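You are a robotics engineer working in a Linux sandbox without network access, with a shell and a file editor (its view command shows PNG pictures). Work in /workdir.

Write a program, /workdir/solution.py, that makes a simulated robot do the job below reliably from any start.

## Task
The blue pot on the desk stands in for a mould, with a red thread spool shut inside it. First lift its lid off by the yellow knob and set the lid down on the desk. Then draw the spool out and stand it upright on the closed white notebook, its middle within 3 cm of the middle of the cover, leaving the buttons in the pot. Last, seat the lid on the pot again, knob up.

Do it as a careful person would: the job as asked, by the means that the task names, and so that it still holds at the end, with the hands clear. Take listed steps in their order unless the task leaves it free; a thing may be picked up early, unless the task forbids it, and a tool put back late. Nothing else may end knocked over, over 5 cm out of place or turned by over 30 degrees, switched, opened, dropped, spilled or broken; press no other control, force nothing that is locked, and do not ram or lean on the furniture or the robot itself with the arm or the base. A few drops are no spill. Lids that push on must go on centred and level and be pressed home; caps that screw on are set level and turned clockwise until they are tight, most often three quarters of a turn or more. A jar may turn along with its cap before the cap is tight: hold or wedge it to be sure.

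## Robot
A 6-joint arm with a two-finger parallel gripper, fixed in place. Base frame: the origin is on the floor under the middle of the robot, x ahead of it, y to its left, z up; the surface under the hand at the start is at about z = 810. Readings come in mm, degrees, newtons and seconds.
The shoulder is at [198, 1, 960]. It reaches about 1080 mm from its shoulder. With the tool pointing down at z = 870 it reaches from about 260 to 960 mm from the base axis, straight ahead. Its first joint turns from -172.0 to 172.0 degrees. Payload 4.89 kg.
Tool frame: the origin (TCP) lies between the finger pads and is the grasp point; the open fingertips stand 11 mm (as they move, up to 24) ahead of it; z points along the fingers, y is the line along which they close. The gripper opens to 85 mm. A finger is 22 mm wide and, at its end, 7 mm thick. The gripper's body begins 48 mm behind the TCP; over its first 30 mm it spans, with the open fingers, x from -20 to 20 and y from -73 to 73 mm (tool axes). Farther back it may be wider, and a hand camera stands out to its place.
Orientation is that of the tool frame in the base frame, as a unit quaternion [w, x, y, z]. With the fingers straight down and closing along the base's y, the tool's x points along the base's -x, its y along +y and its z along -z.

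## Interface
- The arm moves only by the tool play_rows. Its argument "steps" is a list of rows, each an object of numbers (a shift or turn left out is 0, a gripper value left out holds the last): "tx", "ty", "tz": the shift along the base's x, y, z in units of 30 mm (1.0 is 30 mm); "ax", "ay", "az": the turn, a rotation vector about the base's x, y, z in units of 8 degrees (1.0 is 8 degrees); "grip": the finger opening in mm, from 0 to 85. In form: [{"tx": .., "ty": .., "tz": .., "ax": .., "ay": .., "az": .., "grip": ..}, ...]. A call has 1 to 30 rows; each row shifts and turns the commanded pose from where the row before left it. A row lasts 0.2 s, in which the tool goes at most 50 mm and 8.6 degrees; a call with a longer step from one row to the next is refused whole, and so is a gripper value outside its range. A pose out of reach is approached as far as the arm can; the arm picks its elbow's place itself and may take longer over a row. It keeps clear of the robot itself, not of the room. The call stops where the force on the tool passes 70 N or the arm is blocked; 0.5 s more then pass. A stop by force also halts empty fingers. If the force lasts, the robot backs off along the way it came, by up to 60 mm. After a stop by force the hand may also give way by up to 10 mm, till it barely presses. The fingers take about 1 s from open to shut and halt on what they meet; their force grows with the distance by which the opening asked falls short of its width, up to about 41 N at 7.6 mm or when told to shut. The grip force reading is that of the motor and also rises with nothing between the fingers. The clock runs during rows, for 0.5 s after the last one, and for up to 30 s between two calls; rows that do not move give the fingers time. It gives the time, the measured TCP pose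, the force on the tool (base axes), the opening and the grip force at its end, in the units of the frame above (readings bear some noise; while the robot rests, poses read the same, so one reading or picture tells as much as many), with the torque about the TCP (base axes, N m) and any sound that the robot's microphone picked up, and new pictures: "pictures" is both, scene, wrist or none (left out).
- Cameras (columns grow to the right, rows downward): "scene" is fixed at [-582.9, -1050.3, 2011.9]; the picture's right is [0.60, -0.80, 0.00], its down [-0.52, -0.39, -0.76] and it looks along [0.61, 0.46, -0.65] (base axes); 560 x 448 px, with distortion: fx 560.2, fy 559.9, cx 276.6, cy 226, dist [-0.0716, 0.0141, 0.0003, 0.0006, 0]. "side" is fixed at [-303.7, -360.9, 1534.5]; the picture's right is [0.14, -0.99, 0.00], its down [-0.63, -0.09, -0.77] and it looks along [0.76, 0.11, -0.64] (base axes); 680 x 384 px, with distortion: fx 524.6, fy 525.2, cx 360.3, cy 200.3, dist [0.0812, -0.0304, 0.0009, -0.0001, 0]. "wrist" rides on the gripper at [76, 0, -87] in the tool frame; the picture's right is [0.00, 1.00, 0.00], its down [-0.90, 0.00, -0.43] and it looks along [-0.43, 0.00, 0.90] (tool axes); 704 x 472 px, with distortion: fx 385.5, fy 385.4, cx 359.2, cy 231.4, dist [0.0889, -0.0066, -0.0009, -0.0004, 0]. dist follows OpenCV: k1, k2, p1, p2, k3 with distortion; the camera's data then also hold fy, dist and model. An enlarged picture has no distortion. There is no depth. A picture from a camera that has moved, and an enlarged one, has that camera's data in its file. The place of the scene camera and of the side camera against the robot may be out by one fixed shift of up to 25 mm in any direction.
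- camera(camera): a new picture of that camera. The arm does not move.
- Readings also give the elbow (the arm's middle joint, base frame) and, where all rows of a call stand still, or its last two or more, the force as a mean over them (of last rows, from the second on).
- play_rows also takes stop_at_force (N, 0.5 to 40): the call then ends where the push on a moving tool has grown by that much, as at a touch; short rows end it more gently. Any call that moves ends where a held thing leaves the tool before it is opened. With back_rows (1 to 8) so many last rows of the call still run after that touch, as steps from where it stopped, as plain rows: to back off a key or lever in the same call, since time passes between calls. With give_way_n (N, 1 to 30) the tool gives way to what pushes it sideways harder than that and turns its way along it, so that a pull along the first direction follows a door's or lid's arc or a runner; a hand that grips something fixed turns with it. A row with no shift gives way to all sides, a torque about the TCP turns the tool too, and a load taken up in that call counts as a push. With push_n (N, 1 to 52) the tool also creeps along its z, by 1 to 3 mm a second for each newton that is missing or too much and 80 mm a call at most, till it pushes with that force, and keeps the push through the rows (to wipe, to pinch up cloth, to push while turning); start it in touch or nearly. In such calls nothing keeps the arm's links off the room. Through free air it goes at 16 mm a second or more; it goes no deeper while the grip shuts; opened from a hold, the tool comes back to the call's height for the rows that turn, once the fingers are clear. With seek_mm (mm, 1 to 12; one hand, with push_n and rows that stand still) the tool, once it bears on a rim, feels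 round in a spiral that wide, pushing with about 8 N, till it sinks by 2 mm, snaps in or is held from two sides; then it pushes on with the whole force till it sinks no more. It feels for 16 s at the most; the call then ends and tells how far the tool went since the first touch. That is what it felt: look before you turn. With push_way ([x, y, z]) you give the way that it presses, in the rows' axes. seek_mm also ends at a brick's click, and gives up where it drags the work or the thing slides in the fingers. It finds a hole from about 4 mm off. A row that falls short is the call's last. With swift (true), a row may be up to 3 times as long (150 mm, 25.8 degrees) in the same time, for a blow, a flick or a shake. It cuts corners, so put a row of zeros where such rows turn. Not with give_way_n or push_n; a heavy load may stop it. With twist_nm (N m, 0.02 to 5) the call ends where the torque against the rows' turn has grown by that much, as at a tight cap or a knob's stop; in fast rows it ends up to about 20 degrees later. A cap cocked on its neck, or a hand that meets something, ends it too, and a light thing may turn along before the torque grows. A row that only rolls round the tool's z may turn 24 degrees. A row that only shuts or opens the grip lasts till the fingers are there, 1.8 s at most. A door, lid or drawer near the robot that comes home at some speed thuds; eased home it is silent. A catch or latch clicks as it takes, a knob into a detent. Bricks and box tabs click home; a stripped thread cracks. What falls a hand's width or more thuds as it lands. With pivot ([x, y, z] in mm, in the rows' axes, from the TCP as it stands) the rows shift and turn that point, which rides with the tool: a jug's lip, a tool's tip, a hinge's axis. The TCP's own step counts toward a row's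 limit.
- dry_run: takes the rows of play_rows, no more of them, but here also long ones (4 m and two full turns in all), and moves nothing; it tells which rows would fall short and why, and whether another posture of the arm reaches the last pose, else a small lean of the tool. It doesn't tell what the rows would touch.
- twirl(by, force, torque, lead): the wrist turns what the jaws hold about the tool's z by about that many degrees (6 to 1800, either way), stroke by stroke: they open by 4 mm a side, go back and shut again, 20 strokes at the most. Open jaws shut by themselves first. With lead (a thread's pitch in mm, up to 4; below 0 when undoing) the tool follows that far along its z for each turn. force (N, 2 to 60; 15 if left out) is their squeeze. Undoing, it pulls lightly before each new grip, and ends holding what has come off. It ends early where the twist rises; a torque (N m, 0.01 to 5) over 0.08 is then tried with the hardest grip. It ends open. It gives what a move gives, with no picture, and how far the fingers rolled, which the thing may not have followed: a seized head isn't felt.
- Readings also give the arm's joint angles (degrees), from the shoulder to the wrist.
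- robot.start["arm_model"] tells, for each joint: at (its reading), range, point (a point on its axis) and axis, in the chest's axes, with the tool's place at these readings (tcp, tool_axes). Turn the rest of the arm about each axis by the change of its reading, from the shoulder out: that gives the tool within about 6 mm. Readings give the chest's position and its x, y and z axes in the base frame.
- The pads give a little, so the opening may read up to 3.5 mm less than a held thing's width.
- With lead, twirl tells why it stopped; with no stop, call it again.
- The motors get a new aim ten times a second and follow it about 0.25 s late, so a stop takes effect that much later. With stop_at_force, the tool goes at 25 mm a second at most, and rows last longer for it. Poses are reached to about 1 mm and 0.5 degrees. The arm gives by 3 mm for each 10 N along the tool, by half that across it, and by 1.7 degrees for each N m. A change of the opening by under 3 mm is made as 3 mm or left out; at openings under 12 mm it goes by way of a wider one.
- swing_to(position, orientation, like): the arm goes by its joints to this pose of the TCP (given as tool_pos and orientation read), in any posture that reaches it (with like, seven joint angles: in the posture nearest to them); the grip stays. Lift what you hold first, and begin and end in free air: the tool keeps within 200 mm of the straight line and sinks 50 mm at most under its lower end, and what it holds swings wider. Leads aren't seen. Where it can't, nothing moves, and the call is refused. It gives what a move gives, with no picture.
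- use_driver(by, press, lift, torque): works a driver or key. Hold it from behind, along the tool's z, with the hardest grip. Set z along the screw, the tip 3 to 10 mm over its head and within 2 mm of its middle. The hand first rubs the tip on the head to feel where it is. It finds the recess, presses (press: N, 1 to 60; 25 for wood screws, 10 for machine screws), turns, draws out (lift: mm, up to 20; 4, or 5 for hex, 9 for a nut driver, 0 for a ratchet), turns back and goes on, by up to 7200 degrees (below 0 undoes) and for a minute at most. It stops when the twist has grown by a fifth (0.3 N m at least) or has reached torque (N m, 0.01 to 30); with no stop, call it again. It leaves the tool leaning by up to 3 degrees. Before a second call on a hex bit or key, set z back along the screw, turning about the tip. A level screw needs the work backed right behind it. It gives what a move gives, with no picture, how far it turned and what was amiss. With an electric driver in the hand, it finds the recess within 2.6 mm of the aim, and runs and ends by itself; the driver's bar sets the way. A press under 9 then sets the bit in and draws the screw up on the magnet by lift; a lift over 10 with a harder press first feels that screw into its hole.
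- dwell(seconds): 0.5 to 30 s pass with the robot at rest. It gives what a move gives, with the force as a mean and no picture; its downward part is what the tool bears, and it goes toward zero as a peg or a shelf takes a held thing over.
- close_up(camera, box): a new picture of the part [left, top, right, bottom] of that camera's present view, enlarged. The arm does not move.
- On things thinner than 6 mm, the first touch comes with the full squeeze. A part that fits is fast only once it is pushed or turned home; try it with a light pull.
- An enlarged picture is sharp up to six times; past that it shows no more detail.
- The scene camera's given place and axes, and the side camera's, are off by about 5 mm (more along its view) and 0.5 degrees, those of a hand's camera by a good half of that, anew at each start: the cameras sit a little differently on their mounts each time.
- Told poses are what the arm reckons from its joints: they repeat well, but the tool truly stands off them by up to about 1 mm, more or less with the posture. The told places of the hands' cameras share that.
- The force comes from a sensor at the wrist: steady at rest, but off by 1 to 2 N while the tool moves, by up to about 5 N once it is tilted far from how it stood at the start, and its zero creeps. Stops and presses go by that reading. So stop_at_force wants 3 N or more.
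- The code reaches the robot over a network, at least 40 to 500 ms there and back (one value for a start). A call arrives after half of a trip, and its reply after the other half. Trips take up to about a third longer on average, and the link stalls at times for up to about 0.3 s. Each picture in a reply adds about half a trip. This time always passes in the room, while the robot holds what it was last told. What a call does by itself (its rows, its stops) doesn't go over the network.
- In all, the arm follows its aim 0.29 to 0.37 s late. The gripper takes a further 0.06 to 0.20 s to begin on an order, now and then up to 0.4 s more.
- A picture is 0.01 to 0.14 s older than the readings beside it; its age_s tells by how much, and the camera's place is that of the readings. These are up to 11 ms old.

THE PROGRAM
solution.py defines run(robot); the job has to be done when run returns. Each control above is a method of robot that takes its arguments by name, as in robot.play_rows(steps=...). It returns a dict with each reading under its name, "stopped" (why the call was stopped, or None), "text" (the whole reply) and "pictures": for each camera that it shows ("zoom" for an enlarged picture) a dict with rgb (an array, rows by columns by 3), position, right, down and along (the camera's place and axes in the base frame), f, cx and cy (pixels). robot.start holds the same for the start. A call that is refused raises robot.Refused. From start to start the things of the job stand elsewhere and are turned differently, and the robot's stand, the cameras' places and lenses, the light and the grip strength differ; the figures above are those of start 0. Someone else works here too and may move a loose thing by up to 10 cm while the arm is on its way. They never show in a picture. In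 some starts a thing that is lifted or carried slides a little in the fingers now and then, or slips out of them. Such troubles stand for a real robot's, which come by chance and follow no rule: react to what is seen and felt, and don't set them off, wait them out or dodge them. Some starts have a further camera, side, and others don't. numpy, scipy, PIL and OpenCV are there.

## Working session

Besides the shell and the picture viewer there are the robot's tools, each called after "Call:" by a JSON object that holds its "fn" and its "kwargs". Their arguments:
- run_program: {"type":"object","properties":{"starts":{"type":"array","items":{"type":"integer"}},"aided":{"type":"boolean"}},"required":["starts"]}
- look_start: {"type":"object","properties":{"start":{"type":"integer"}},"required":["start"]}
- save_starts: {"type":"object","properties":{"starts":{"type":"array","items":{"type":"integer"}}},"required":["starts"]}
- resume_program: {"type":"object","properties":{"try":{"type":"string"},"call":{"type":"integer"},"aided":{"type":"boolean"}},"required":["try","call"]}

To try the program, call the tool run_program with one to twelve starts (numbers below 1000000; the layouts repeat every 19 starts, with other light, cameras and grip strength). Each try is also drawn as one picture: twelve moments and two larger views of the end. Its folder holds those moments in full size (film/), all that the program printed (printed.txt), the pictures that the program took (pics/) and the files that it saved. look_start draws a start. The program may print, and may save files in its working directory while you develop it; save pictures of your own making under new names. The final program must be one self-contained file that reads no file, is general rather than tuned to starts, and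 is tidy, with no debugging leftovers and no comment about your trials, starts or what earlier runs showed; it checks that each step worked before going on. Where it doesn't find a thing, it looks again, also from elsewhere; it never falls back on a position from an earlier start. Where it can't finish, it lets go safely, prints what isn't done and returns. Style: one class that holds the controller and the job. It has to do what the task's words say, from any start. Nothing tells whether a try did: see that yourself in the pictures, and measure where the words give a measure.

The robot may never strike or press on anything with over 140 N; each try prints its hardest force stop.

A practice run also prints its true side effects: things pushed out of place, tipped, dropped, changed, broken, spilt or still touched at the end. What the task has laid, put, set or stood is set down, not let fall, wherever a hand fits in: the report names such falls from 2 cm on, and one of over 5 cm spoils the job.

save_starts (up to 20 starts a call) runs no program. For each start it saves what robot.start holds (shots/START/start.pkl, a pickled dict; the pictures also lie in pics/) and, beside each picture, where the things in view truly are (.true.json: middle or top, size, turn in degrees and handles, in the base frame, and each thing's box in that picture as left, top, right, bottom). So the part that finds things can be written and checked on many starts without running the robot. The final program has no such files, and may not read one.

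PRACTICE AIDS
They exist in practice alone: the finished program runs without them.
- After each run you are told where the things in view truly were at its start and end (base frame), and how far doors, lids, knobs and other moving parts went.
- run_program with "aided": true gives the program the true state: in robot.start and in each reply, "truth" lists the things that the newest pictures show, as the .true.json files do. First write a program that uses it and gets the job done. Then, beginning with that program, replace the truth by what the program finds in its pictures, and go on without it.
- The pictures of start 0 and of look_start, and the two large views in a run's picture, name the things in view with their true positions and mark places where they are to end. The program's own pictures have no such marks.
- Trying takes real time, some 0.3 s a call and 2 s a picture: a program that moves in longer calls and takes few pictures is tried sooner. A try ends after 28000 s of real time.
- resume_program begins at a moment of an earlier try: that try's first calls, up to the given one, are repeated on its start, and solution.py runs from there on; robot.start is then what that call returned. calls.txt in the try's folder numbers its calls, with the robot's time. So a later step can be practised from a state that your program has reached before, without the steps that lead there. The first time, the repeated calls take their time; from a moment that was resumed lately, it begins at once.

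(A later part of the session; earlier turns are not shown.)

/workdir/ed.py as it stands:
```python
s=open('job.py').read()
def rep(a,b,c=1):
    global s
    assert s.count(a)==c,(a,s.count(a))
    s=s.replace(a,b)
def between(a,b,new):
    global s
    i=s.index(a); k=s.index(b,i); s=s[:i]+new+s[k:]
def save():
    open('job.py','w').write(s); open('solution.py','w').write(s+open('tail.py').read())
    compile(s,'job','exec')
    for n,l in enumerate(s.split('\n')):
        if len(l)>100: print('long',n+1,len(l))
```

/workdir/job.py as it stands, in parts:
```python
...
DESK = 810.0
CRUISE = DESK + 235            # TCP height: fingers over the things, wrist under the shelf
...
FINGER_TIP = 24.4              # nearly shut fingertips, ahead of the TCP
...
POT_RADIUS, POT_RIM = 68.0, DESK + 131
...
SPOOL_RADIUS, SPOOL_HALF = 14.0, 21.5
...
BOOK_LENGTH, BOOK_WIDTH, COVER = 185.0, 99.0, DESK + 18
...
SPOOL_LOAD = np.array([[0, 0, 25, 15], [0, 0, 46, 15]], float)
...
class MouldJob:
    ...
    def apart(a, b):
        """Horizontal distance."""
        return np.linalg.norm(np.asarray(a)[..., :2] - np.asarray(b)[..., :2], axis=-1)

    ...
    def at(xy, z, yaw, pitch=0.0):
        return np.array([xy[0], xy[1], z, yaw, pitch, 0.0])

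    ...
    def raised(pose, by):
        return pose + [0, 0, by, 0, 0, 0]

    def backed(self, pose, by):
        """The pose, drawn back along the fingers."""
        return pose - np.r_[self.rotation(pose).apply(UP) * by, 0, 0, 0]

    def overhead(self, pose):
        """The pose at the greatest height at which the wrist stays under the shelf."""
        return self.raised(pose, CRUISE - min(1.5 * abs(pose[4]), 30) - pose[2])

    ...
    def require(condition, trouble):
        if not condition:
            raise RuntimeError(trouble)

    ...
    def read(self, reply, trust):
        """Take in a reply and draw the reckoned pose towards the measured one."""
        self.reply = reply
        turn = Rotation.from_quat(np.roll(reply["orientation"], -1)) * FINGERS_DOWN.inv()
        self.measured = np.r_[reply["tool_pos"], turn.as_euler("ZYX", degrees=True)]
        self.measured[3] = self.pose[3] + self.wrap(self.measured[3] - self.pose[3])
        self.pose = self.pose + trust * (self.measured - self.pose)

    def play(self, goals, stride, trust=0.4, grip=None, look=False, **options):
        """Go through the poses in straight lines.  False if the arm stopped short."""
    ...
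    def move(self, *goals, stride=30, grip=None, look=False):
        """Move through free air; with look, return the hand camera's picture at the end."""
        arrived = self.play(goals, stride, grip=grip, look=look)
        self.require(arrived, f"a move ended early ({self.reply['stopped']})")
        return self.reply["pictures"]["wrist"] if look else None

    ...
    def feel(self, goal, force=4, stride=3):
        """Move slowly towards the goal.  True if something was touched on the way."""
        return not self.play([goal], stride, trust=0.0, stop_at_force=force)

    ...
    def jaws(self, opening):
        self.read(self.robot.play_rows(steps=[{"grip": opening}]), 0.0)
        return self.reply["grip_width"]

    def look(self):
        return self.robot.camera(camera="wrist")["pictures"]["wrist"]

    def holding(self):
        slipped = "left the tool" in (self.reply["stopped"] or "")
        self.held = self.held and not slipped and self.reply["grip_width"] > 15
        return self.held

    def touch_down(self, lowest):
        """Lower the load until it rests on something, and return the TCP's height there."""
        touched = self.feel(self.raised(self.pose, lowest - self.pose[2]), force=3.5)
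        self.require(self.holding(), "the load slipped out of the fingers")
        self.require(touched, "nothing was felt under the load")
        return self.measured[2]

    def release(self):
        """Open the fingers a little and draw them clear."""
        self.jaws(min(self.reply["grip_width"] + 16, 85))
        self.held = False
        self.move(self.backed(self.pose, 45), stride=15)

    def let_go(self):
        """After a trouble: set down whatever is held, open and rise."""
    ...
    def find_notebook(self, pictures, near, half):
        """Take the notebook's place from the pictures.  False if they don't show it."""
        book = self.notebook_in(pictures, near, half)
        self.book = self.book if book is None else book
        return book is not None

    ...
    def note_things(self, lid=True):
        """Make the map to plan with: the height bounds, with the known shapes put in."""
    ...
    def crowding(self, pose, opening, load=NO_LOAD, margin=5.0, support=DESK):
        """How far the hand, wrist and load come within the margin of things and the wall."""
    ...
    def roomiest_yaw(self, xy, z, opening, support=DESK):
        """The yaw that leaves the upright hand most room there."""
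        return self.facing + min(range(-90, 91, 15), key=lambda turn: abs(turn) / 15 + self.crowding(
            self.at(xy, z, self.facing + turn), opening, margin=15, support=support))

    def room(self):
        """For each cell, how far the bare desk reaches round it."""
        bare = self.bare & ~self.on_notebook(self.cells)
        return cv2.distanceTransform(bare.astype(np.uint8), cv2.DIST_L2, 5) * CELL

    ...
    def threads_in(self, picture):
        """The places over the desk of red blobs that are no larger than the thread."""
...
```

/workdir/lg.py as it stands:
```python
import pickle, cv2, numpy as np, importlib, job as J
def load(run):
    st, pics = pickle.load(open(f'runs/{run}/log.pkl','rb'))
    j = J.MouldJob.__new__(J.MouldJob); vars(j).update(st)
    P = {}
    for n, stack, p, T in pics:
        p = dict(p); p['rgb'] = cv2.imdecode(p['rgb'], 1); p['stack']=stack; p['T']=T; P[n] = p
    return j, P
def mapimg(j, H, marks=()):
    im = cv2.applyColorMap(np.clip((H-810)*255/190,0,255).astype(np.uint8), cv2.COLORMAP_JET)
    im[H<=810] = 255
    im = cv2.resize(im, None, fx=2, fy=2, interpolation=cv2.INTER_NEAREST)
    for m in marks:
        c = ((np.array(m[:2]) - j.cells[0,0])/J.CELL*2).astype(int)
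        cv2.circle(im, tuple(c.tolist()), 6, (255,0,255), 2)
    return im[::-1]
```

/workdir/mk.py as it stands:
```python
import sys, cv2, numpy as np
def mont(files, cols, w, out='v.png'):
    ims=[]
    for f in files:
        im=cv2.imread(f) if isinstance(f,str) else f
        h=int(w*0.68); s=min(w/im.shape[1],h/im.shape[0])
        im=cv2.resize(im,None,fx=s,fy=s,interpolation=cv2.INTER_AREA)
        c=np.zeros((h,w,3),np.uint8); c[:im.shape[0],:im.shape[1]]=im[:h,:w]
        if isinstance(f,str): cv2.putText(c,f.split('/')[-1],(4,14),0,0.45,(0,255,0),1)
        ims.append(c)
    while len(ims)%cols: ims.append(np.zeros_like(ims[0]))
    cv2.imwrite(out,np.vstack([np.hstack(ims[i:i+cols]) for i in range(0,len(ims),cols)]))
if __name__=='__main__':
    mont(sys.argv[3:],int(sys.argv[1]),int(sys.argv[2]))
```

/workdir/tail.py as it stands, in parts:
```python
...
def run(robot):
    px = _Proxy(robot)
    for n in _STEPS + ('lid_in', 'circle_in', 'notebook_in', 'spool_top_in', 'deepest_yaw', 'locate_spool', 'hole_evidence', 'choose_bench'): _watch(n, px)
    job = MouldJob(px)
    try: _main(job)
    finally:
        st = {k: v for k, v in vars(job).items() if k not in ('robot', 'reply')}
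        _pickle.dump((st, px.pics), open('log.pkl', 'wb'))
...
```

```bash
cd /workdir; for s in 20 24 26; do echo "=== $s"; awk '/spool_top_in/{f=1} f' runs/012_start$s/log.txt | cut -c1-210 | grep -v deepest_yaw\ \\[ | head -$([ $s = 20 ] && echo 75 || ([ $s = 24 ] && echo 42 || echo 22)); done
```

```text
=== 20
   .. spool_top_in [ 407.7 -425.2]
29 t66 g>stand_spool>draw_spool [408.6, -424.1, 979.7] [-45, 0] Fz 0.0 g 34.0 
30 t71 stand_spool>draw_spool>feel [408.7, -424.7, 891.7] [-45, 0] Fz 0.3 g 33.5 
32 t75 g>deepest_yaw>feel [408.4, -424.8, 881.3] [-45, 0] Fz 0.9 g 33.5 stopped in row 13: the force on the tool
35 t80 g>deepest_yaw>feel [407.8, -424.5, 879.9] [-36, 0] Fz 0.4 g 33.5 stopped in row 10: the force on the tool
38 t86 g>deepest_yaw>feel [408.0, -424.6, 879.6] [-54, 0] Fz 1.0 g 34.0 stopped in row 11: the force on the tool
   .. deepest_yaw -57.5 877.9
40 t88 g>stand_spool>draw_spool [407.9, -424.6, 887.1] [-58, 0] Fz -0.3 g 34.0 
41 t90 g>stand_spool>draw_spool [408.1, -424.7, 880.2] [-58, 0] Fz 0.5 g 34.0 
42 t91 stand_spool>draw_spool>press [408.1, -424.7, 878.1] [-58, 0] Fz 3.5 g 34.0 
43 t97 stand_spool>draw_spool>jaws [408.1, -424.7, 877.0] [-58, 0] Fz 0.6 g 27.6 
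44 t98 g>stand_spool>draw_spool [408.3, -424.5, 967.0] [-58, 0] Fz -0.4 g 26.4 stopped in row 5: the held thing left th thread spool[407, -429, 835]y-143.0t0
   !! stand_spool RuntimeError('a move ended early (stopped in row 5: the held thing left the tool; the commanded pose is now the measured one)')
45 t100 let_go>jaws [408.3, -424.5, 967.0] [-58, 0] Fz -0.5 g 42.4 
46 t101 let_go [408.0, -424.2, 997.1] [-58, 0] Fz -0.3 g 42.4 
47 t103 let_go [408.3, -424.5, 1044.9] [-58, 0] Fz -0.6 g 42.4 
48 t106 stand_spool>view>travel [358.2, -315.2, 1044.6] [-45, 0] Fz -0.2 g 85.2 
   .. notebook_in [ 358.  -315.1   24. ]
49 t108 find_open_pot>view>travel [408.2, -424.6, 1044.5] [-45, 0] Fz 0.0 g 85.2 
   .. circle_in [ 407.3 -425.7]
50 t110 stand_spool>draw_spool>travel [407.3, -425.2, 980.6] [-45, 0] Fz -0.5 g 34.0 
   .. circle_in [ 407.5 -424.8]
   .. spool_top_in [ 405.  -427.6]
51 t113 g>stand_spool>draw_spool [407.2, -424.1, 980.4] [-132, 0] Fz -0.2 g 34.0 
52 t118 stand_spool>draw_spool>feel [407.6, -424.5, 890.1] [-132, 0] Fz 0.4 g 34.0 
54 t122 g>deepest_yaw>feel [407.8, -424.7, 879.2] [-132, 0] Fz 0.9 g 34.0 stopped in row 14: the force on the tool
57 t127 g>deepest_yaw>feel [406.8, -424.6, 881.1] [-124, 0] Fz 0.8 g 34.0 stopped in row 7: the force on the tool 
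60 t132 g>deepest_yaw>feel [407.9, -424.5, 880.5] [-141, 0] Fz 0.2 g 34.0 stopped in row 9: the force on the tool 
   .. deepest_yaw -134.6 878.0
62 t134 g>stand_spool>draw_spool [407.1, -425.0, 885.1] [-135, 0] Fz 0.1 g 34.0 
63 t136 g>stand_spool>draw_spool [407.7, -424.6, 880.1] [-135, 0] Fz -0.4 g 34.0 
64 t137 stand_spool>draw_spool>press [407.9, -424.6, 878.2] [-135, 0] Fz 2.5 g 34.0 
65 t143 stand_spool>draw_spool>jaws [407.8, -424.6, 877.4] [-135, 0] Fz 0.8 g 27.2  thread spool[406, -427, 836]y-143.0t0
66 t145 g>stand_spool>draw_spool [407.5, -424.1, 1009.2] [-135, 0] Fz -0.3 g 26.0 
67 t149 stand_spool>put_on_notebook>carry [357.7, -315.9, 904.1] [-90, 0] Fz 0.2 g 26.0 
   .. notebook_in [ 360.  -315.1   24. ]
68 t153 put_on_notebook>touch_down>feel [357.7, -316.0, 860.8] [-90, 0] Fz 0.2 g 26.0 
   !! stand_spool RuntimeError('nothing was felt under the load')
69 t154 let_go>feel [358.0, -316.1, 856.9] [-90, 0] Fz 0.6 g 26.0 stopped in row 3: the force on the tool 
70 t156 let_go>jaws [358.0, -316.1, 857.0] [-90, 0] Fz 0.0 g 42.0 
71 t157 let_go [357.9, -315.5, 886.8] [-90, 0] Fz 0.3 g 42.0 
72 t160 let_go [357.8, -315.2, 1045.2] [-90, 0] Fz -0.2 g 42.0 
73 t163 stand_spool>view>travel [359.8, -314.9, 1045.0] [-45, 0] Fz 0.2 g 85.2 
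   .. notebook_in [ 358.  -315.1   24. ]
74 t165 find_open_pot>view>travel [406.8, -425.2, 1044.3] [-45, 0] Fz 0.0 g 85.2 
   .. circle_in [ 407.3 -425.4]
75 t167 stand_spool>draw_spool>travel [406.9, -425.3, 979.9] [-45, 0] Fz 0.0 g 34.4 
   .. circle_in [ 407.3 -424.3]
   .. spool_top_in [ 404.5 -426.5]
76 t171 g>stand_spool>draw_spool [406.7, -424.0, 979.9] [39, 0] Fz 0.2 g 34.4 
77 t175 stand_spool>draw_spool>feel [406.9, -424.4, 891.8] [39, 0] Fz -0.2 g 34.4 
79 t180 g>deepest_yaw>feel [407.2, -424.6, 880.6] [39, 0] Fz 0.7 g 34.4 stopped in row 14: the force on the tool
82 t185 g>deepest_yaw>feel [407.4, -424.2, 879.5] [48, 0] Fz 0.4 g 34.4 stopped in row 11: the force on the tool
85 t190 g>deepest_yaw>feel [407.7, -424.4, 881.3] [31, 0] Fz -0.1 g 34.4 stopped in row 9: the force on the tool 
   .. deepest_yaw 45.2 878.2
87 t193 g>stand_spool>draw_spool [406.9, -424.5, 886.4] [45, 0] Fz -0.5 g 34.4 
88 t194 g>stand_spool>draw_spool [407.2, -424.5, 879.9] [45, 0] Fz -0.2 g 34.4 
89 t196 stand_spool>draw_spool>press [407.3, -424.6, 878.1] [45, 0] Fz 3.8 g 34.4 
90 t198 stand_spool>draw_spool>jaws [407.3, -424.6, 877.6] [45, 0] Fz 3.0 g 27.2 
91 t200 g>stand_spool>draw_spool [406.9, -424.0, 1009.4] [45, 0] Fz -0.3 g 26.0 
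92 t206 stand_spool>put_on_notebook>carry [357.1, -313.9, 904.5] [-90, 0] Fz 0.3 g 26.0 
   .. notebook_in [ 360.  -315.1   24. ]
93 t210 put_on_notebook>touch_down>feel [356.8, -314.0, 860.5] [-90, 0] Fz 0.2 g 26.0 
   !! stand_spool RuntimeError('nothing was felt under the load')
94 t211 let_go>feel [357.1, -314.5, 856.7] [-90, 0] Fz 1.4 g 26.0 stopped in row 3: the force on the tool 
95 t212 let_go>jaws [357.2, -314.6, 856.9] [-90, 0] Fz 0.5 g 42.0 
96 t214 let_go [357.1, -314.1, 886.8] [-90, 0] Fz -0.1 g 42.0 
97 t216 let_go [357.2, -314.1, 1045.5] [-90, 0] Fz -0.6 g 42.0 
98 t219 stand_spool>view>travel [359.7, -314.6, 1044.9] [-45, 0] Fz 0.0 g 85.2 
   .. notebook_in [ 360.  -315.1   24. ]
99 t221 find_open_pot>view>travel [407.4, -424.0, 1044.3] [-45, 0] Fz 0.2 g 85.2 
   .. circle_in [ 406.7 -425.3]
100 t224 stand_spool>draw_spool>travel [407.4, -425.3, 980.2] [-45, 0] Fz 0.4 g 34.4 
   .. circle_in [ 406.7 -424.2]
   .. spool_top_in [ 404.2 -426.7]
=== 24
   .. spool_top_in [ 514.7 -390.4]
28 t61 g>stand_spool>draw_spool [514.9, -390.1, 979.9] [-45, 0] Fz 0.3 g 34.0 
29 t65 stand_spool>draw_spool>feel [514.7, -390.3, 892.1] [-45, 0] Fz 0.4 g 34.0 
31 t69 g>deepest_yaw>feel [515.0, -390.3, 882.2] [-45, 0] Fz 0.7 g 34.0 stopped in row 12: the force on the tool
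34 t74 g>deepest_yaw>feel [514.2, -390.2, 880.9] [-36, 0] Fz 0.1 g 34.0 stopped in row 10: the force on the tool
37 t79 g>deepest_yaw>feel [514.5, -390.3, 881.0] [-53, 0] Fz 0.8 g 34.0 stopped in row 10: the force on the tool
   .. deepest_yaw -32.0 879.0
39 t81 g>stand_spool>draw_spool [514.5, -390.4, 888.5] [-32, 0] Fz -0.1 g 34.0 
40 t83 g>stand_spool>draw_spool [514.8, -390.4, 880.7] [-32, 0] Fz 0.2 g 34.0 
41 t84 stand_spool>draw_spool>press [514.9, -390.4, 879.2] [-32, 0] Fz 2.7 g 34.0 
42 t86 stand_spool>draw_spool>jaws [514.8, -390.0, 878.2] [-32, 0] Fz 0.4 g 28.1 
43 t88 g>stand_spool>draw_spool [514.6, -389.6, 1009.1] [-32, 0] Fz -0.5 g 28.1  thread spool[515, -390, 969]y-135.0t1
44 t90 stand_spool>put_on_notebook>carry [491.4, -335.4, 1012.2] [-61, 0] Fz -0.1 g 25.7 stopped in row 7: the held thing left th thread spool[531, -405, 830]y169.0t86
   !! stand_spool RuntimeError('a move ended early (stopped in row 7: the held thing left the tool; the commanded pose is now the measured one)')
45 t92 let_go>jaws [491.4, -335.3, 1012.5] [-61, 0] Fz 0.1 g 41.6  thread spool[498, -391, 828]y-27.0t90
46 t93 let_go [491.2, -335.1, 1044.7] [-61, 0] Fz -0.4 g 41.6 
47 t96 stand_spool>view>travel [467.2, -280.1, 1045.6] [-45, 0] Fz -0.5 g 84.8 
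   .. notebook_in [ 466.9 -280.5   24. ]
48 t98 find_open_pot>view>travel [515.0, -390.7, 1045.2] [-45, 0] Fz -0.1 g 84.8 
   .. circle_in [ 513.9 -391.1]
49 t100 stand_spool>draw_spool>travel [513.2, -390.8, 979.7] [-45, 0] Fz 0.3 g 34.3 
   .. circle_in [ 513.7 -390.5]
   .. spool_top_in None
50 t104 survey>view>travel [513.4, -390.3, 1045.2] [-120, 0] Fz -0.6 g 85.1 
51 t109 survey>view>travel [513.5, -390.0, 1044.5] [30, 0] Fz 0.2 g 85.1 
52 t112 survey>view>travel [421.5, -298.8, 1044.5] [-45, 0] Fz 0.1 g 85.1 
53 t115 survey>view>travel [583.1, -135.5, 1045.2] [-45, 0] Fz 0.1 g 85.1 
54 t118 survey>view>travel [745.2, 28.2, 1045.0] [-45, 0] Fz 0.1 g 85.1 
   .. notebook_in [ 466.9 -280.5   24. ]
55 t123 locate_spool>view>travel [449.0, -345.6, 1045.0] [-45, 0] Fz -0.1 g 85.1 
56 t126 locate_spool>view>travel [527.5, -328.7, 1045.0] [-110, 0] Fz 0.3 g 85.1 
57 t131 locate_spool>view>travel [433.9, -419.1, 1044.6] [20, 0] Fz 0.1 g 85.1 
58 t137 locate_spool>view>travel [563.4, -363.5, 1044.9] [-154, 0] Fz 0.2 g 85.1 
   .. hole_evidence 0.1
   .. hole_evidence -0.2
   .. locate_spool [ 506.4 -398.6  824. ] [ 1.  -0.2  0. ]
   .. choose_bench 30.4 [689.7 -54.5 824. ]
59 t146 right_spool>take_spool>travel [511.3, -419.5, 1018.9] [45, -25] Fz -0.7 g 55.1 
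60 t149 right_spool>take_spool>travel [502.3, -436.3, 929.3] [80, -28] Fz 5.5 g 55.1 stopped in row 10: the force on the tool pot[508, -398, 878]y-137.0t4
   !! stand_spool RuntimeError('a move ended early (stopped in row 10: the force on the tool passed its limit at 85 N (the readings are from after the stop); the comman
61 t150 let_go>jaws [502.1, -435.5, 929.7] [80, -29] Fz 0.2 g 60.1  pot[507, -405, 875]y-136.0t0
62 t152 let_go [499.8, -449.3, 956.1] [80, -29] Fz -0.2 g 60.1 
=== 26
   .. spool_top_in [ 408.5 -425.2]
28 t60 g>stand_spool>draw_spool [409.1, -425.5, 980.1] [-45, 0] Fz 0.1 g 33.6 
29 t64 stand_spool>draw_spool>feel [409.3, -425.4, 890.3] [-45, 0] Fz 0.6 g 33.6 
31 t68 g>deepest_yaw>feel [408.8, -425.8, 881.3] [-45, 0] Fz 0.8 g 33.6 stopped in row 13: the force on the tool
34 t73 g>deepest_yaw>feel [409.0, -425.5, 879.9] [-36, 0] Fz 0.4 g 33.6 stopped in row 10: the force on the tool
37 t78 g>deepest_yaw>feel [409.2, -425.1, 880.1] [-54, 0] Fz 0.8 g 33.6 stopped in row 11: the force on the tool
   .. deepest_yaw -32.5 878.1
39 t80 g>stand_spool>draw_spool [408.1, -425.2, 886.7] [-32, 0] Fz -0.2 g 33.6 
40 t82 g>stand_spool>draw_spool [408.1, -425.4, 880.8] [-33, 0] Fz 0.1 g 33.6 
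41 t83 stand_spool>draw_spool>press [408.1, -425.5, 878.7] [-33, 0] Fz 3.2 g 33.6 
42 t84 stand_spool>draw_spool>jaws [408.0, -425.4, 877.2] [-33, 0] Fz -0.2 g 27.6  thread spool[409, -426, 837]y-135.0t1
43 t87 g>stand_spool>draw_spool [409.3, -425.4, 1009.4] [-33, 0] Fz -1.1 g 24.1 stopped in row 6: the held thing left th thread spool[405, -441, 830]y146.0t94 pot[410, -424, 875]y-135.0t0
   !! stand_spool RuntimeError('a move ended early (stopped in row 6: the held thing left the tool; the commanded pose is now the measured one)')
44 t88 let_go>jaws [409.3, -425.4, 1009.4] [-33, 0] Fz -0.8 g 40.2  thread spool[405, -442, 828]y152.0t90
45 t89 let_go [409.4, -425.3, 1045.0] [-33, 0] Fz -0.5 g 40.2 
46 t92 stand_spool>view>travel [360.9, -315.1, 1044.6] [-45, 0] Fz -0.2 g 85.0 
   .. notebook_in [ 360.9 -315.3   24. ]
47 t94 find_open_pot>view>travel [408.8, -425.2, 1044.6] [-45, 0] Fz -0.4 g 85.0 
   .. circle_in [ 410.1 -423.4]
48 t96 stand_spool>draw_spool>travel [409.7, -423.3, 980.3] [-45, 0] Fz 0.4 g 33.9 
   .. circle_in [ 409.8 -423.1]
   .. spool_top_in None
```

```bash
cd /workdir; cat > t7.py <<'E'
from lg import *
from mk import mont
ims=[]
for run,ns in (('012_start26',(27,48)),('012_start24',(49,)),('012_start20',(50,))):
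    j,P=load(run)
    for n in ns:
        p=P[n]; im=p['rgb'][...,::-1]; im=np.clip(255*(im/255.)**0.6,0,255).astype(np.uint8); ims.append(im)
        print(run,n,[(k,v.get('centre'),v.get('size'),v.get('tilt')) for k,v in p['T'].items() if k in('pot','thread spool','spare button','pot lid')])
mont(ims,2,700)
E
python3 t7.py; python3 -c "
import json
for t in json.load(open('/workdir/runs/012_start26/pics/048_wrist.true.json')): print(t)" 2>/dev/null | grep -E "button|pot" | cut -c1-250; ls runs/012_start26/pics | head -5; cat aided1.py | head -5; ls runs
```

```text
012_start26 27 [('pot lid', [581.0, -309.0, 835.0], [138.0, 138.0, 50.0], 0), ('thread spool', [409.0, -426.0, 839.0], [28.0, 28.0, 43.0], 0), ('pot', [409.0, -426.0, 875.0], [136.0, 133.0, 131.0], 0), ('spare button', [392.0, -442.0, 816.0], [22.0, 22.0, 4.0], 0)]
012_start26 48 [('pot lid', [581.0, -309.0, 835.0], [138.0, 138.0, 50.0], 0), ('thread spool', [405.0, -442.0, 828.0], [28.0, 28.0, 43.0], 90), ('pot', [410.0, -424.0, 875.0], [136.0, 133.0, 131.0], 0), ('spare button', [390.0, -406.0, 816.0], [22.0, 22.0, 4.0], 0)]
012_start24 49 [('pot lid', [687.0, -275.0, 835.0], [138.0, 138.0, 50.0], 0), ('thread spool', [498.0, -391.0, 828.0], [28.0, 28.0, 43.0], 90), ('pot', [514.0, -391.0, 875.0], [136.0, 133.0, 131.0], 0), ('spare button', [490.0, -364.0, 816.0], [22.0, 22.0, 4.0], 0)]
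012_start20 50 [('pot lid', [581.0, -310.0, 835.0], [138.0, 138.0, 50.0], 0), ('thread spool', [407.0, -429.0, 835.0], [28.0, 28.0, 43.0], 0), ('pot', [409.0, -425.0, 875.0], [136.0, 133.0, 131.0], 0), ('spare button', [387.0, -448.0, 816.0], [22.0, 22.0, 4.0], 0)]
000_scene.json
000_scene.png
000_side.json
000_side.png
000_wrist.json
import numpy as np, cv2, json
from scipy.spatial.transform import Rotation as Rot

def down(yaw):
    c,s=np.cos(np.radians(yaw)),np.sin(np.radians(yaw))
002_start6
003_start6
004_start6
005_start6
006_start6
007_start0
007_start1
007_start11
007_start13
007_start16
007_start17
007_start2
007_start3
007_start4
007_start5
007_start7
007_start8
008_start17
009_start11
010_start0
010_start1
011_start12
011_start16
011_start17
011_start18
011_start2
011_start3
011_start4
011_start5
011_start6
011_start7
011_start8
011_start9
012_start19
012_start20
012_start21
012_start22
012_start23
012_start24
012_start25
012_start26
012_start27
012_start28
012_start29
012_start30
```

View /workdir/v.png

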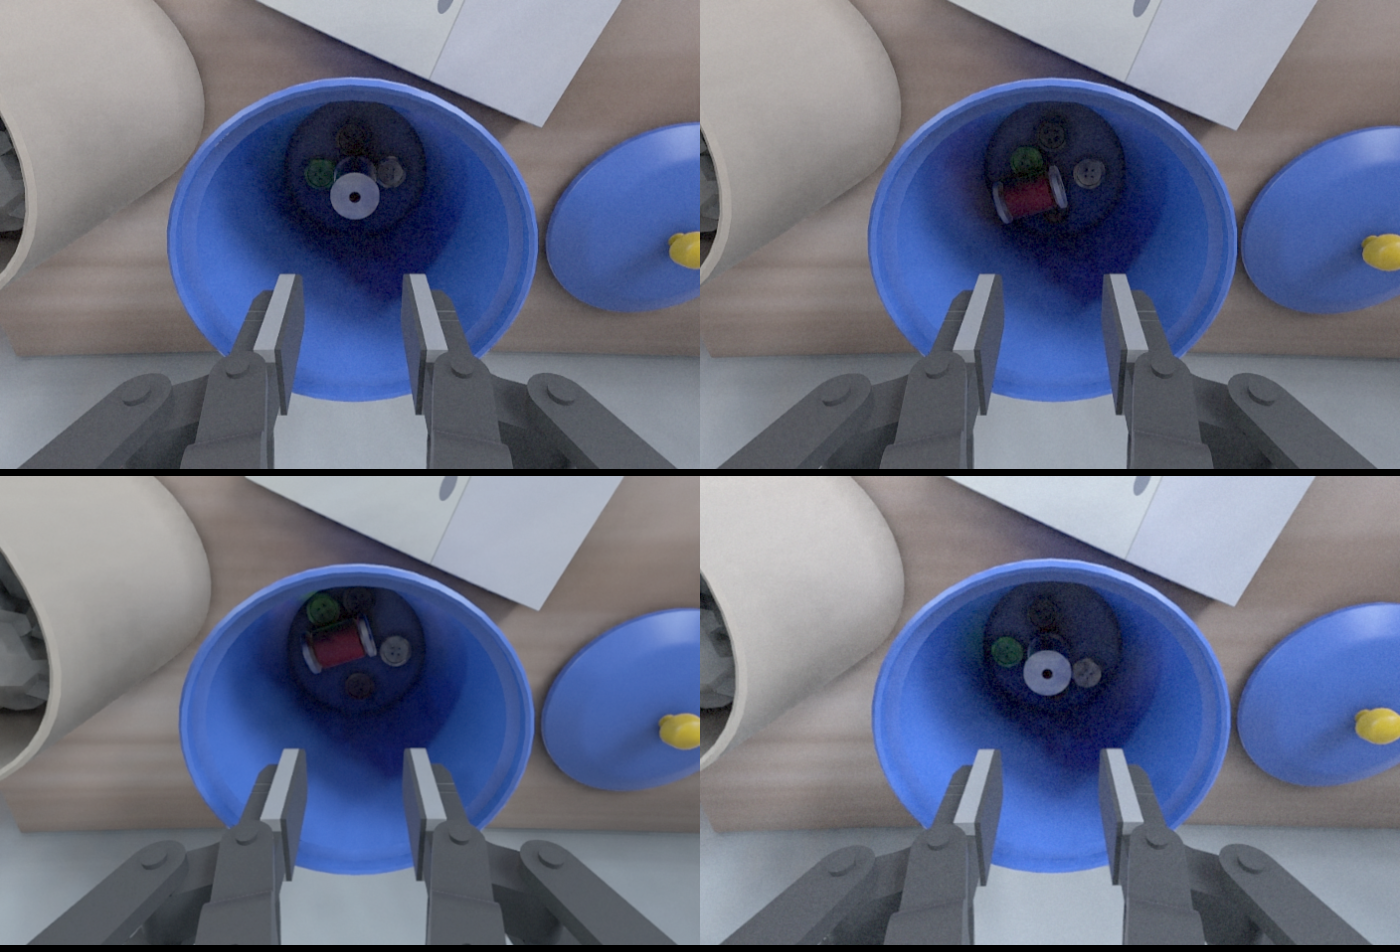

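```bash
cd /workdir; cat > tab.py <<'E'
import re,glob,sys
for f in sorted(sum([glob.glob(f'runs/{p}*/log.txt') for p in sys.argv[1:]],[])):
    L=open(f).read().split('\n'); out=[]; on=False; lid=[]
    for l in L:
        m=re.search(r'\[([-\d.]+), ([-\d.]+), ([-\d.]+)\] \[[^]]*\] Fz (\S+) g (\S+)',l)
        if not m: continue
        x,y,z,F,g=map(float,m.groups())
        k=re.search(r'pot lid\[(\d+), (-?\d+), (\d+)\]y(\S+?)t(\d+)',l)
        if k and 'carry' in l: lid.append(f"{float(k.group(3))-z:.0f}/y{float(k.group(4)):.0f}/t{k.group(5)}")
        if 'draw_spool>jaws' in l and not out: on=True; out.append(f'z{z} g{g}'); continue
        if on:
            k=re.search(r'thread spool\[(\d+), (-?\d+), (\d+)\]y(\S+?)t(\d+)',l)
            out.append(f"g{g} "+(f"d{float(k.group(3))-z:.0f} t{k.group(5)}" if k else '')+(' LOST' if 'left' in l else ''))
            if 'touch_down' in l or 'left' in l: on=False
    print(f.split('/')[1][2:],' | '.join(out),'  lid',*lid)
E
python3 tab.py 010 011 012
```

```text
0_start0 z877.6 g28.1 | g28.1 d-41 t1 | g28.1 d-40 t2 | g28.1 d-41 t1   lid -28/y-133/t5 -29/y-133/t1
0_start1 z877.7 g28.1 | g28.1 d-40 t1 | g28.1 d-40 t1 | g28.1 d-40 t1   lid -30/y-135/t0 -29/y-134/t0
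1_start12 z877.6 g28.1 | g28.1 d-40 t1 | g28.1 d-40 t1 | g28.1 d-40 t0   lid -29/y-135/t0 -28/y-135/t0
1_start16 z877.3 g27.6 | g27.6 d-40 t1 | g27.6 d-41 t1 | g27.6 d-42 t1   lid -29/y-135/t0 -28/y-139/t3
1_start17 z877.7 g28.0 | g28.0 d-39 t1 | g27.6 d-42 t0 | g27.6 d-42 t0   lid -30/y0/t0 -29/y0/t0
1_start18 z877.6 g27.9 | g27.5 d-40 t1 | g27.5 d-40 t1 | g27.5 d-40 t0   lid -27/y-137/t3 -29/y-137/t0
1_start2 z877.9 g27.9 | g27.9 d-39 t1 | g27.5 d-41 t0 | g27.5 d-42 t0   lid -28/y-134/t3 -28/y-133/t0
1_start3    lid
1_start4 z877.1 g27.6 | g27.6 d-39 t1 | g27.6 d-39 t2 | g27.6 d-38 t2   lid -28/y-136/t0 -28/y-136/t0
1_start5 z878.3 g27.6 | g27.6 d-40 t1 | g27.6 d-42 t1 | g27.6 d-43 t0   lid -30/y-135/t0 -29/y-134/t0
1_start6 z877.6 g27.9 | g27.9 d-40 t1 | g27.9 d-40 t1 | g26.5 d-116 t90 LOST   lid -28/y-135/t0 -28/y-134/t0
1_start7 z877.9 g28.0 | g27.5 d-42 t0 | g27.5 d-42 t0 | g27.5 d-42 t0   lid -29/y-137/t2 -29/y-138/t0
1_start8 z877.6 g28.0 | g28.0 d-40 t1 | g28.0 d-40 t1 | g28.0 d-40 t1   lid -30/y-135/t0 -29/y-135/t0
1_start9 z877.3 g27.6 | g27.6 d-40 t1 | g27.6 d-40 t0 | g27.6 d-40 t0   lid -29/y-135/t0 -28/y-135/t0
2_start19 z876.8 g28.0 | g28.0 d-41 t1 | g28.0 d-40 t1 | g28.0 d-40 t1   lid -28/y-135/t0 -28/y-135/t0
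2_start20 z877.0 g27.6 | g26.4 d-132 t0 LOST   lid -29/y-135/t0
2_start21 z877.1 g27.6 | g27.6 d-39 t0 | g27.6 d-39 t1 | g27.6 d-40 t1   lid -28/y-135/t0 -29/y-135/t0
2_start22 z877.6 g27.6 | g27.6 d-40 t1 | g27.6 d-40 t1 | g27.6 d-40 t0   lid -29/y-135/t0 -28/y-135/t0
2_start23 z878.0 g28.1 | g28.1 d-41 t1 | g28.1 d-40 t0 | g27.6 d-40 t0   lid -29/y-135/t0 -30/y-135/t0
2_start24 z878.2 g28.1 | g28.1 d-40 t1 | g25.7 d-182 t86 LOST   lid -29/y-139/t0
2_start25 z878.4 g28.2 | g28.2 d-41 t1 | g28.2 d-41 t1 | g28.2 d-40 t0   lid -30/y-135/t0 -29/y-135/t0
2_start26 z877.2 g27.6 | g24.1 d-179 t94 LOST   lid -29/y-135/t0
2_start27 z877.6 g27.6 | g27.6 d-40 t1 | g27.6 d-41 t1 | g27.6 d-41 t1 | g27.6 d-42 t0   lid -28/y-138/t2 -28/y-139/t2
2_start28 z877.4 g28.0 | g28.0 d-40 t1 | g28.0 d-40 t1 | g28.0 d-40 t0   lid -29/y-135/t0 -28/y-135/t0
2_start29 z876.9 g27.9 | g27.9 d-39 t1 | g27.9 d-39 t1 | g27.9 d-40 t1 | g27.9 d-39 t0   lid -29/y-135/t0 -28/y-135/t0
2_start30 z877.1 g27.5 | g27.5 d-40 t1 | g27.5 d-40 t1 | g27.5 d-40 t1   lid -28/y-135/t0 -28/y-135/t0
```

```bash
cd /workdir; python3 - <<'E'
import ed
from ed import rep, between, save
between('    def carry(self, goal, load):','    def feel(','''    def route(self, start, goal, load):
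        """Poses that take a load to the goal, no higher than the things on the way make it need."""
        route = np.linspace(start, goal, int(self.apart(goal, start) / 35) + 2)
        route[1:-1, 2] = min(start[2], goal[2])
        for pose in route:
            while pose[2] < self.overhead(pose)[2] and self.crowding(pose, 28, load, 10) > 0:
                pose[2] = min(pose[2] + 6, self.overhead(pose)[2])
        need = maximum_filter1d(route[:, 2], 3)
        route[:, 2] = np.minimum(np.maximum.accumulate(need),
                                 np.maximum.accumulate(need[::-1])[::-1])
        return [*route, goal]

    def carry(self, goal, load):
        return self.move(*self.route(self.pose, goal, load), stride=36, look=True)

''')
between('    def roomiest_yaw','    def room(','''    def roomiest_yaw(self, xy, z, opening, support=DESK, wish=None):
        """The yaw near the wished one that leaves the upright hand most room there."""
        wish = self.facing if wish is None else wish
        return min(self.facing + np.arange(-90, 91, 15), key=lambda yaw: abs(yaw - wish) / 15
                   + self.crowding(self.at(xy, z, yaw), opening, margin=15, support=support))

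''')
rep('''        yaw = self.roomiest_yaw(self.pot, POT_RIM + 10, 34, POT_RIM)
''','''        goal = self.over_notebook(PINCH)
        yaw = self.roomiest_yaw(self.pot, POT_RIM + 10, 34, POT_RIM, wish=goal[3])
''')
rep('''        self.move(self.at(place, self.pose[2], yaw))
        self.move(self.at(place, floor + 2, yaw), stride=2)
''','''        route = self.route(self.at(place, POT_RIM + 66, yaw), goal, SPOOL_LOAD)
        self.move(self.at(place, self.pose[2], yaw))
        self.move(self.at(place, floor + 2, yaw), stride=2)
''')
rep('''        self.held = True
        self.move(self.raised(self.pose, 12), self.at(place, POT_RIM + 68, yaw), stride=25)
        return True
''','''        self.held = True
        self.move(self.raised(self.pose, 12), *route, stride=45)
        self.require(self.reply["grip_width"] > 26.6, "the spool did not come along")
        return True
''')
between('    def put_on_notebook','    # ------------------------------------------------------------------ the steps','''    def over_notebook(self, overlap):
        """The pose that holds the spool, by that much of its top, just over the cover's middle."""
        rest = COVER + 2 * SPOOL_HALF - overlap + FINGER_TIP
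        return self.at(self.book, rest + 16, self.roomiest_yaw(self.book, rest, 45, COVER))

    def put_on_notebook(self, overlap):
        """Stand the held spool on the cover's middle, following the notebook if it has moved."""
        for _ in range(3):
            self.find_notebook([self.look()], self.book, 110)
            if self.apart(self.book, self.pose) < 8:
                break
            self.note_things()
            self.carry(self.over_notebook(overlap), SPOOL_LOAD - [0, 0, overlap - PINCH, 0])
        self.touch_down(COVER + 2 * SPOOL_HALF - overlap + FINGER_TIP - 28)
        self.release()

''')
rep('''SPOOL_TOP_IN_POT = DESK + 50.5
''','''SPOOL_TOP_IN_POT = DESK + 50.5
PINCH, FULL_GRIP = 7.0, 33.0   # how much of the spool the fingers cover, in the pot and outside
''')
rep("self.put_on_notebook(7)","self.put_on_notebook(PINCH)")
rep("self.put_on_notebook(33)","self.put_on_notebook(FULL_GRIP)")
between('    def let_go(self):','    # ------------------------------------------------------------------ camera geometry','''    def let_go(self):
        """After a trouble: set down whatever is held, open and rise."""
        in_pot = self.pot is not None and self.apart(self.pose, self.pot) < POT_RADIUS
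        if self.holding():
            self.feel(self.raised(self.pose, DESK + FINGER_TIP - self.pose[2]), stride=5)
        if self.held or not in_pot:    # hands that open wide within the rim wedge in it
            self.jaws(min(self.reply["grip_width"] + (6 if in_pot else 16), 85))
        self.held = False
        if self.pose[2] < CRUISE - 60:
            self.play([self.backed(self.pose, 30)], 15)
        self.play([self.overhead(self.pose), self.at(self.pose, CRUISE, self.pose[3])], 30)

''')
rep('''        places = [place for picture in pictures for place in self.threads_in(picture)]
''','''        places = [place for picture in pictures for place in self.threads_in(picture)
                  if self.apart(place, self.pot) > POT_RADIUS - 15]
''')
save()
E
sed -i "s/'hole_evidence', //" tail.py; cat job.py tail.py > solution.py
cat > res.py <<'E'
import re,glob,sys
for f in sorted(sum([glob.glob(f'runs/{p}*/log.txt') for p in sys.argv[1:]],[])):
    print('==',f.split('/')[1]); 
    for l in open(f):
        if 'left th' in l and '!!' not in l or 'passed its' in l: print('  ',l.strip()[:200])
E
```

```text
long 557 102
long 945 101
```

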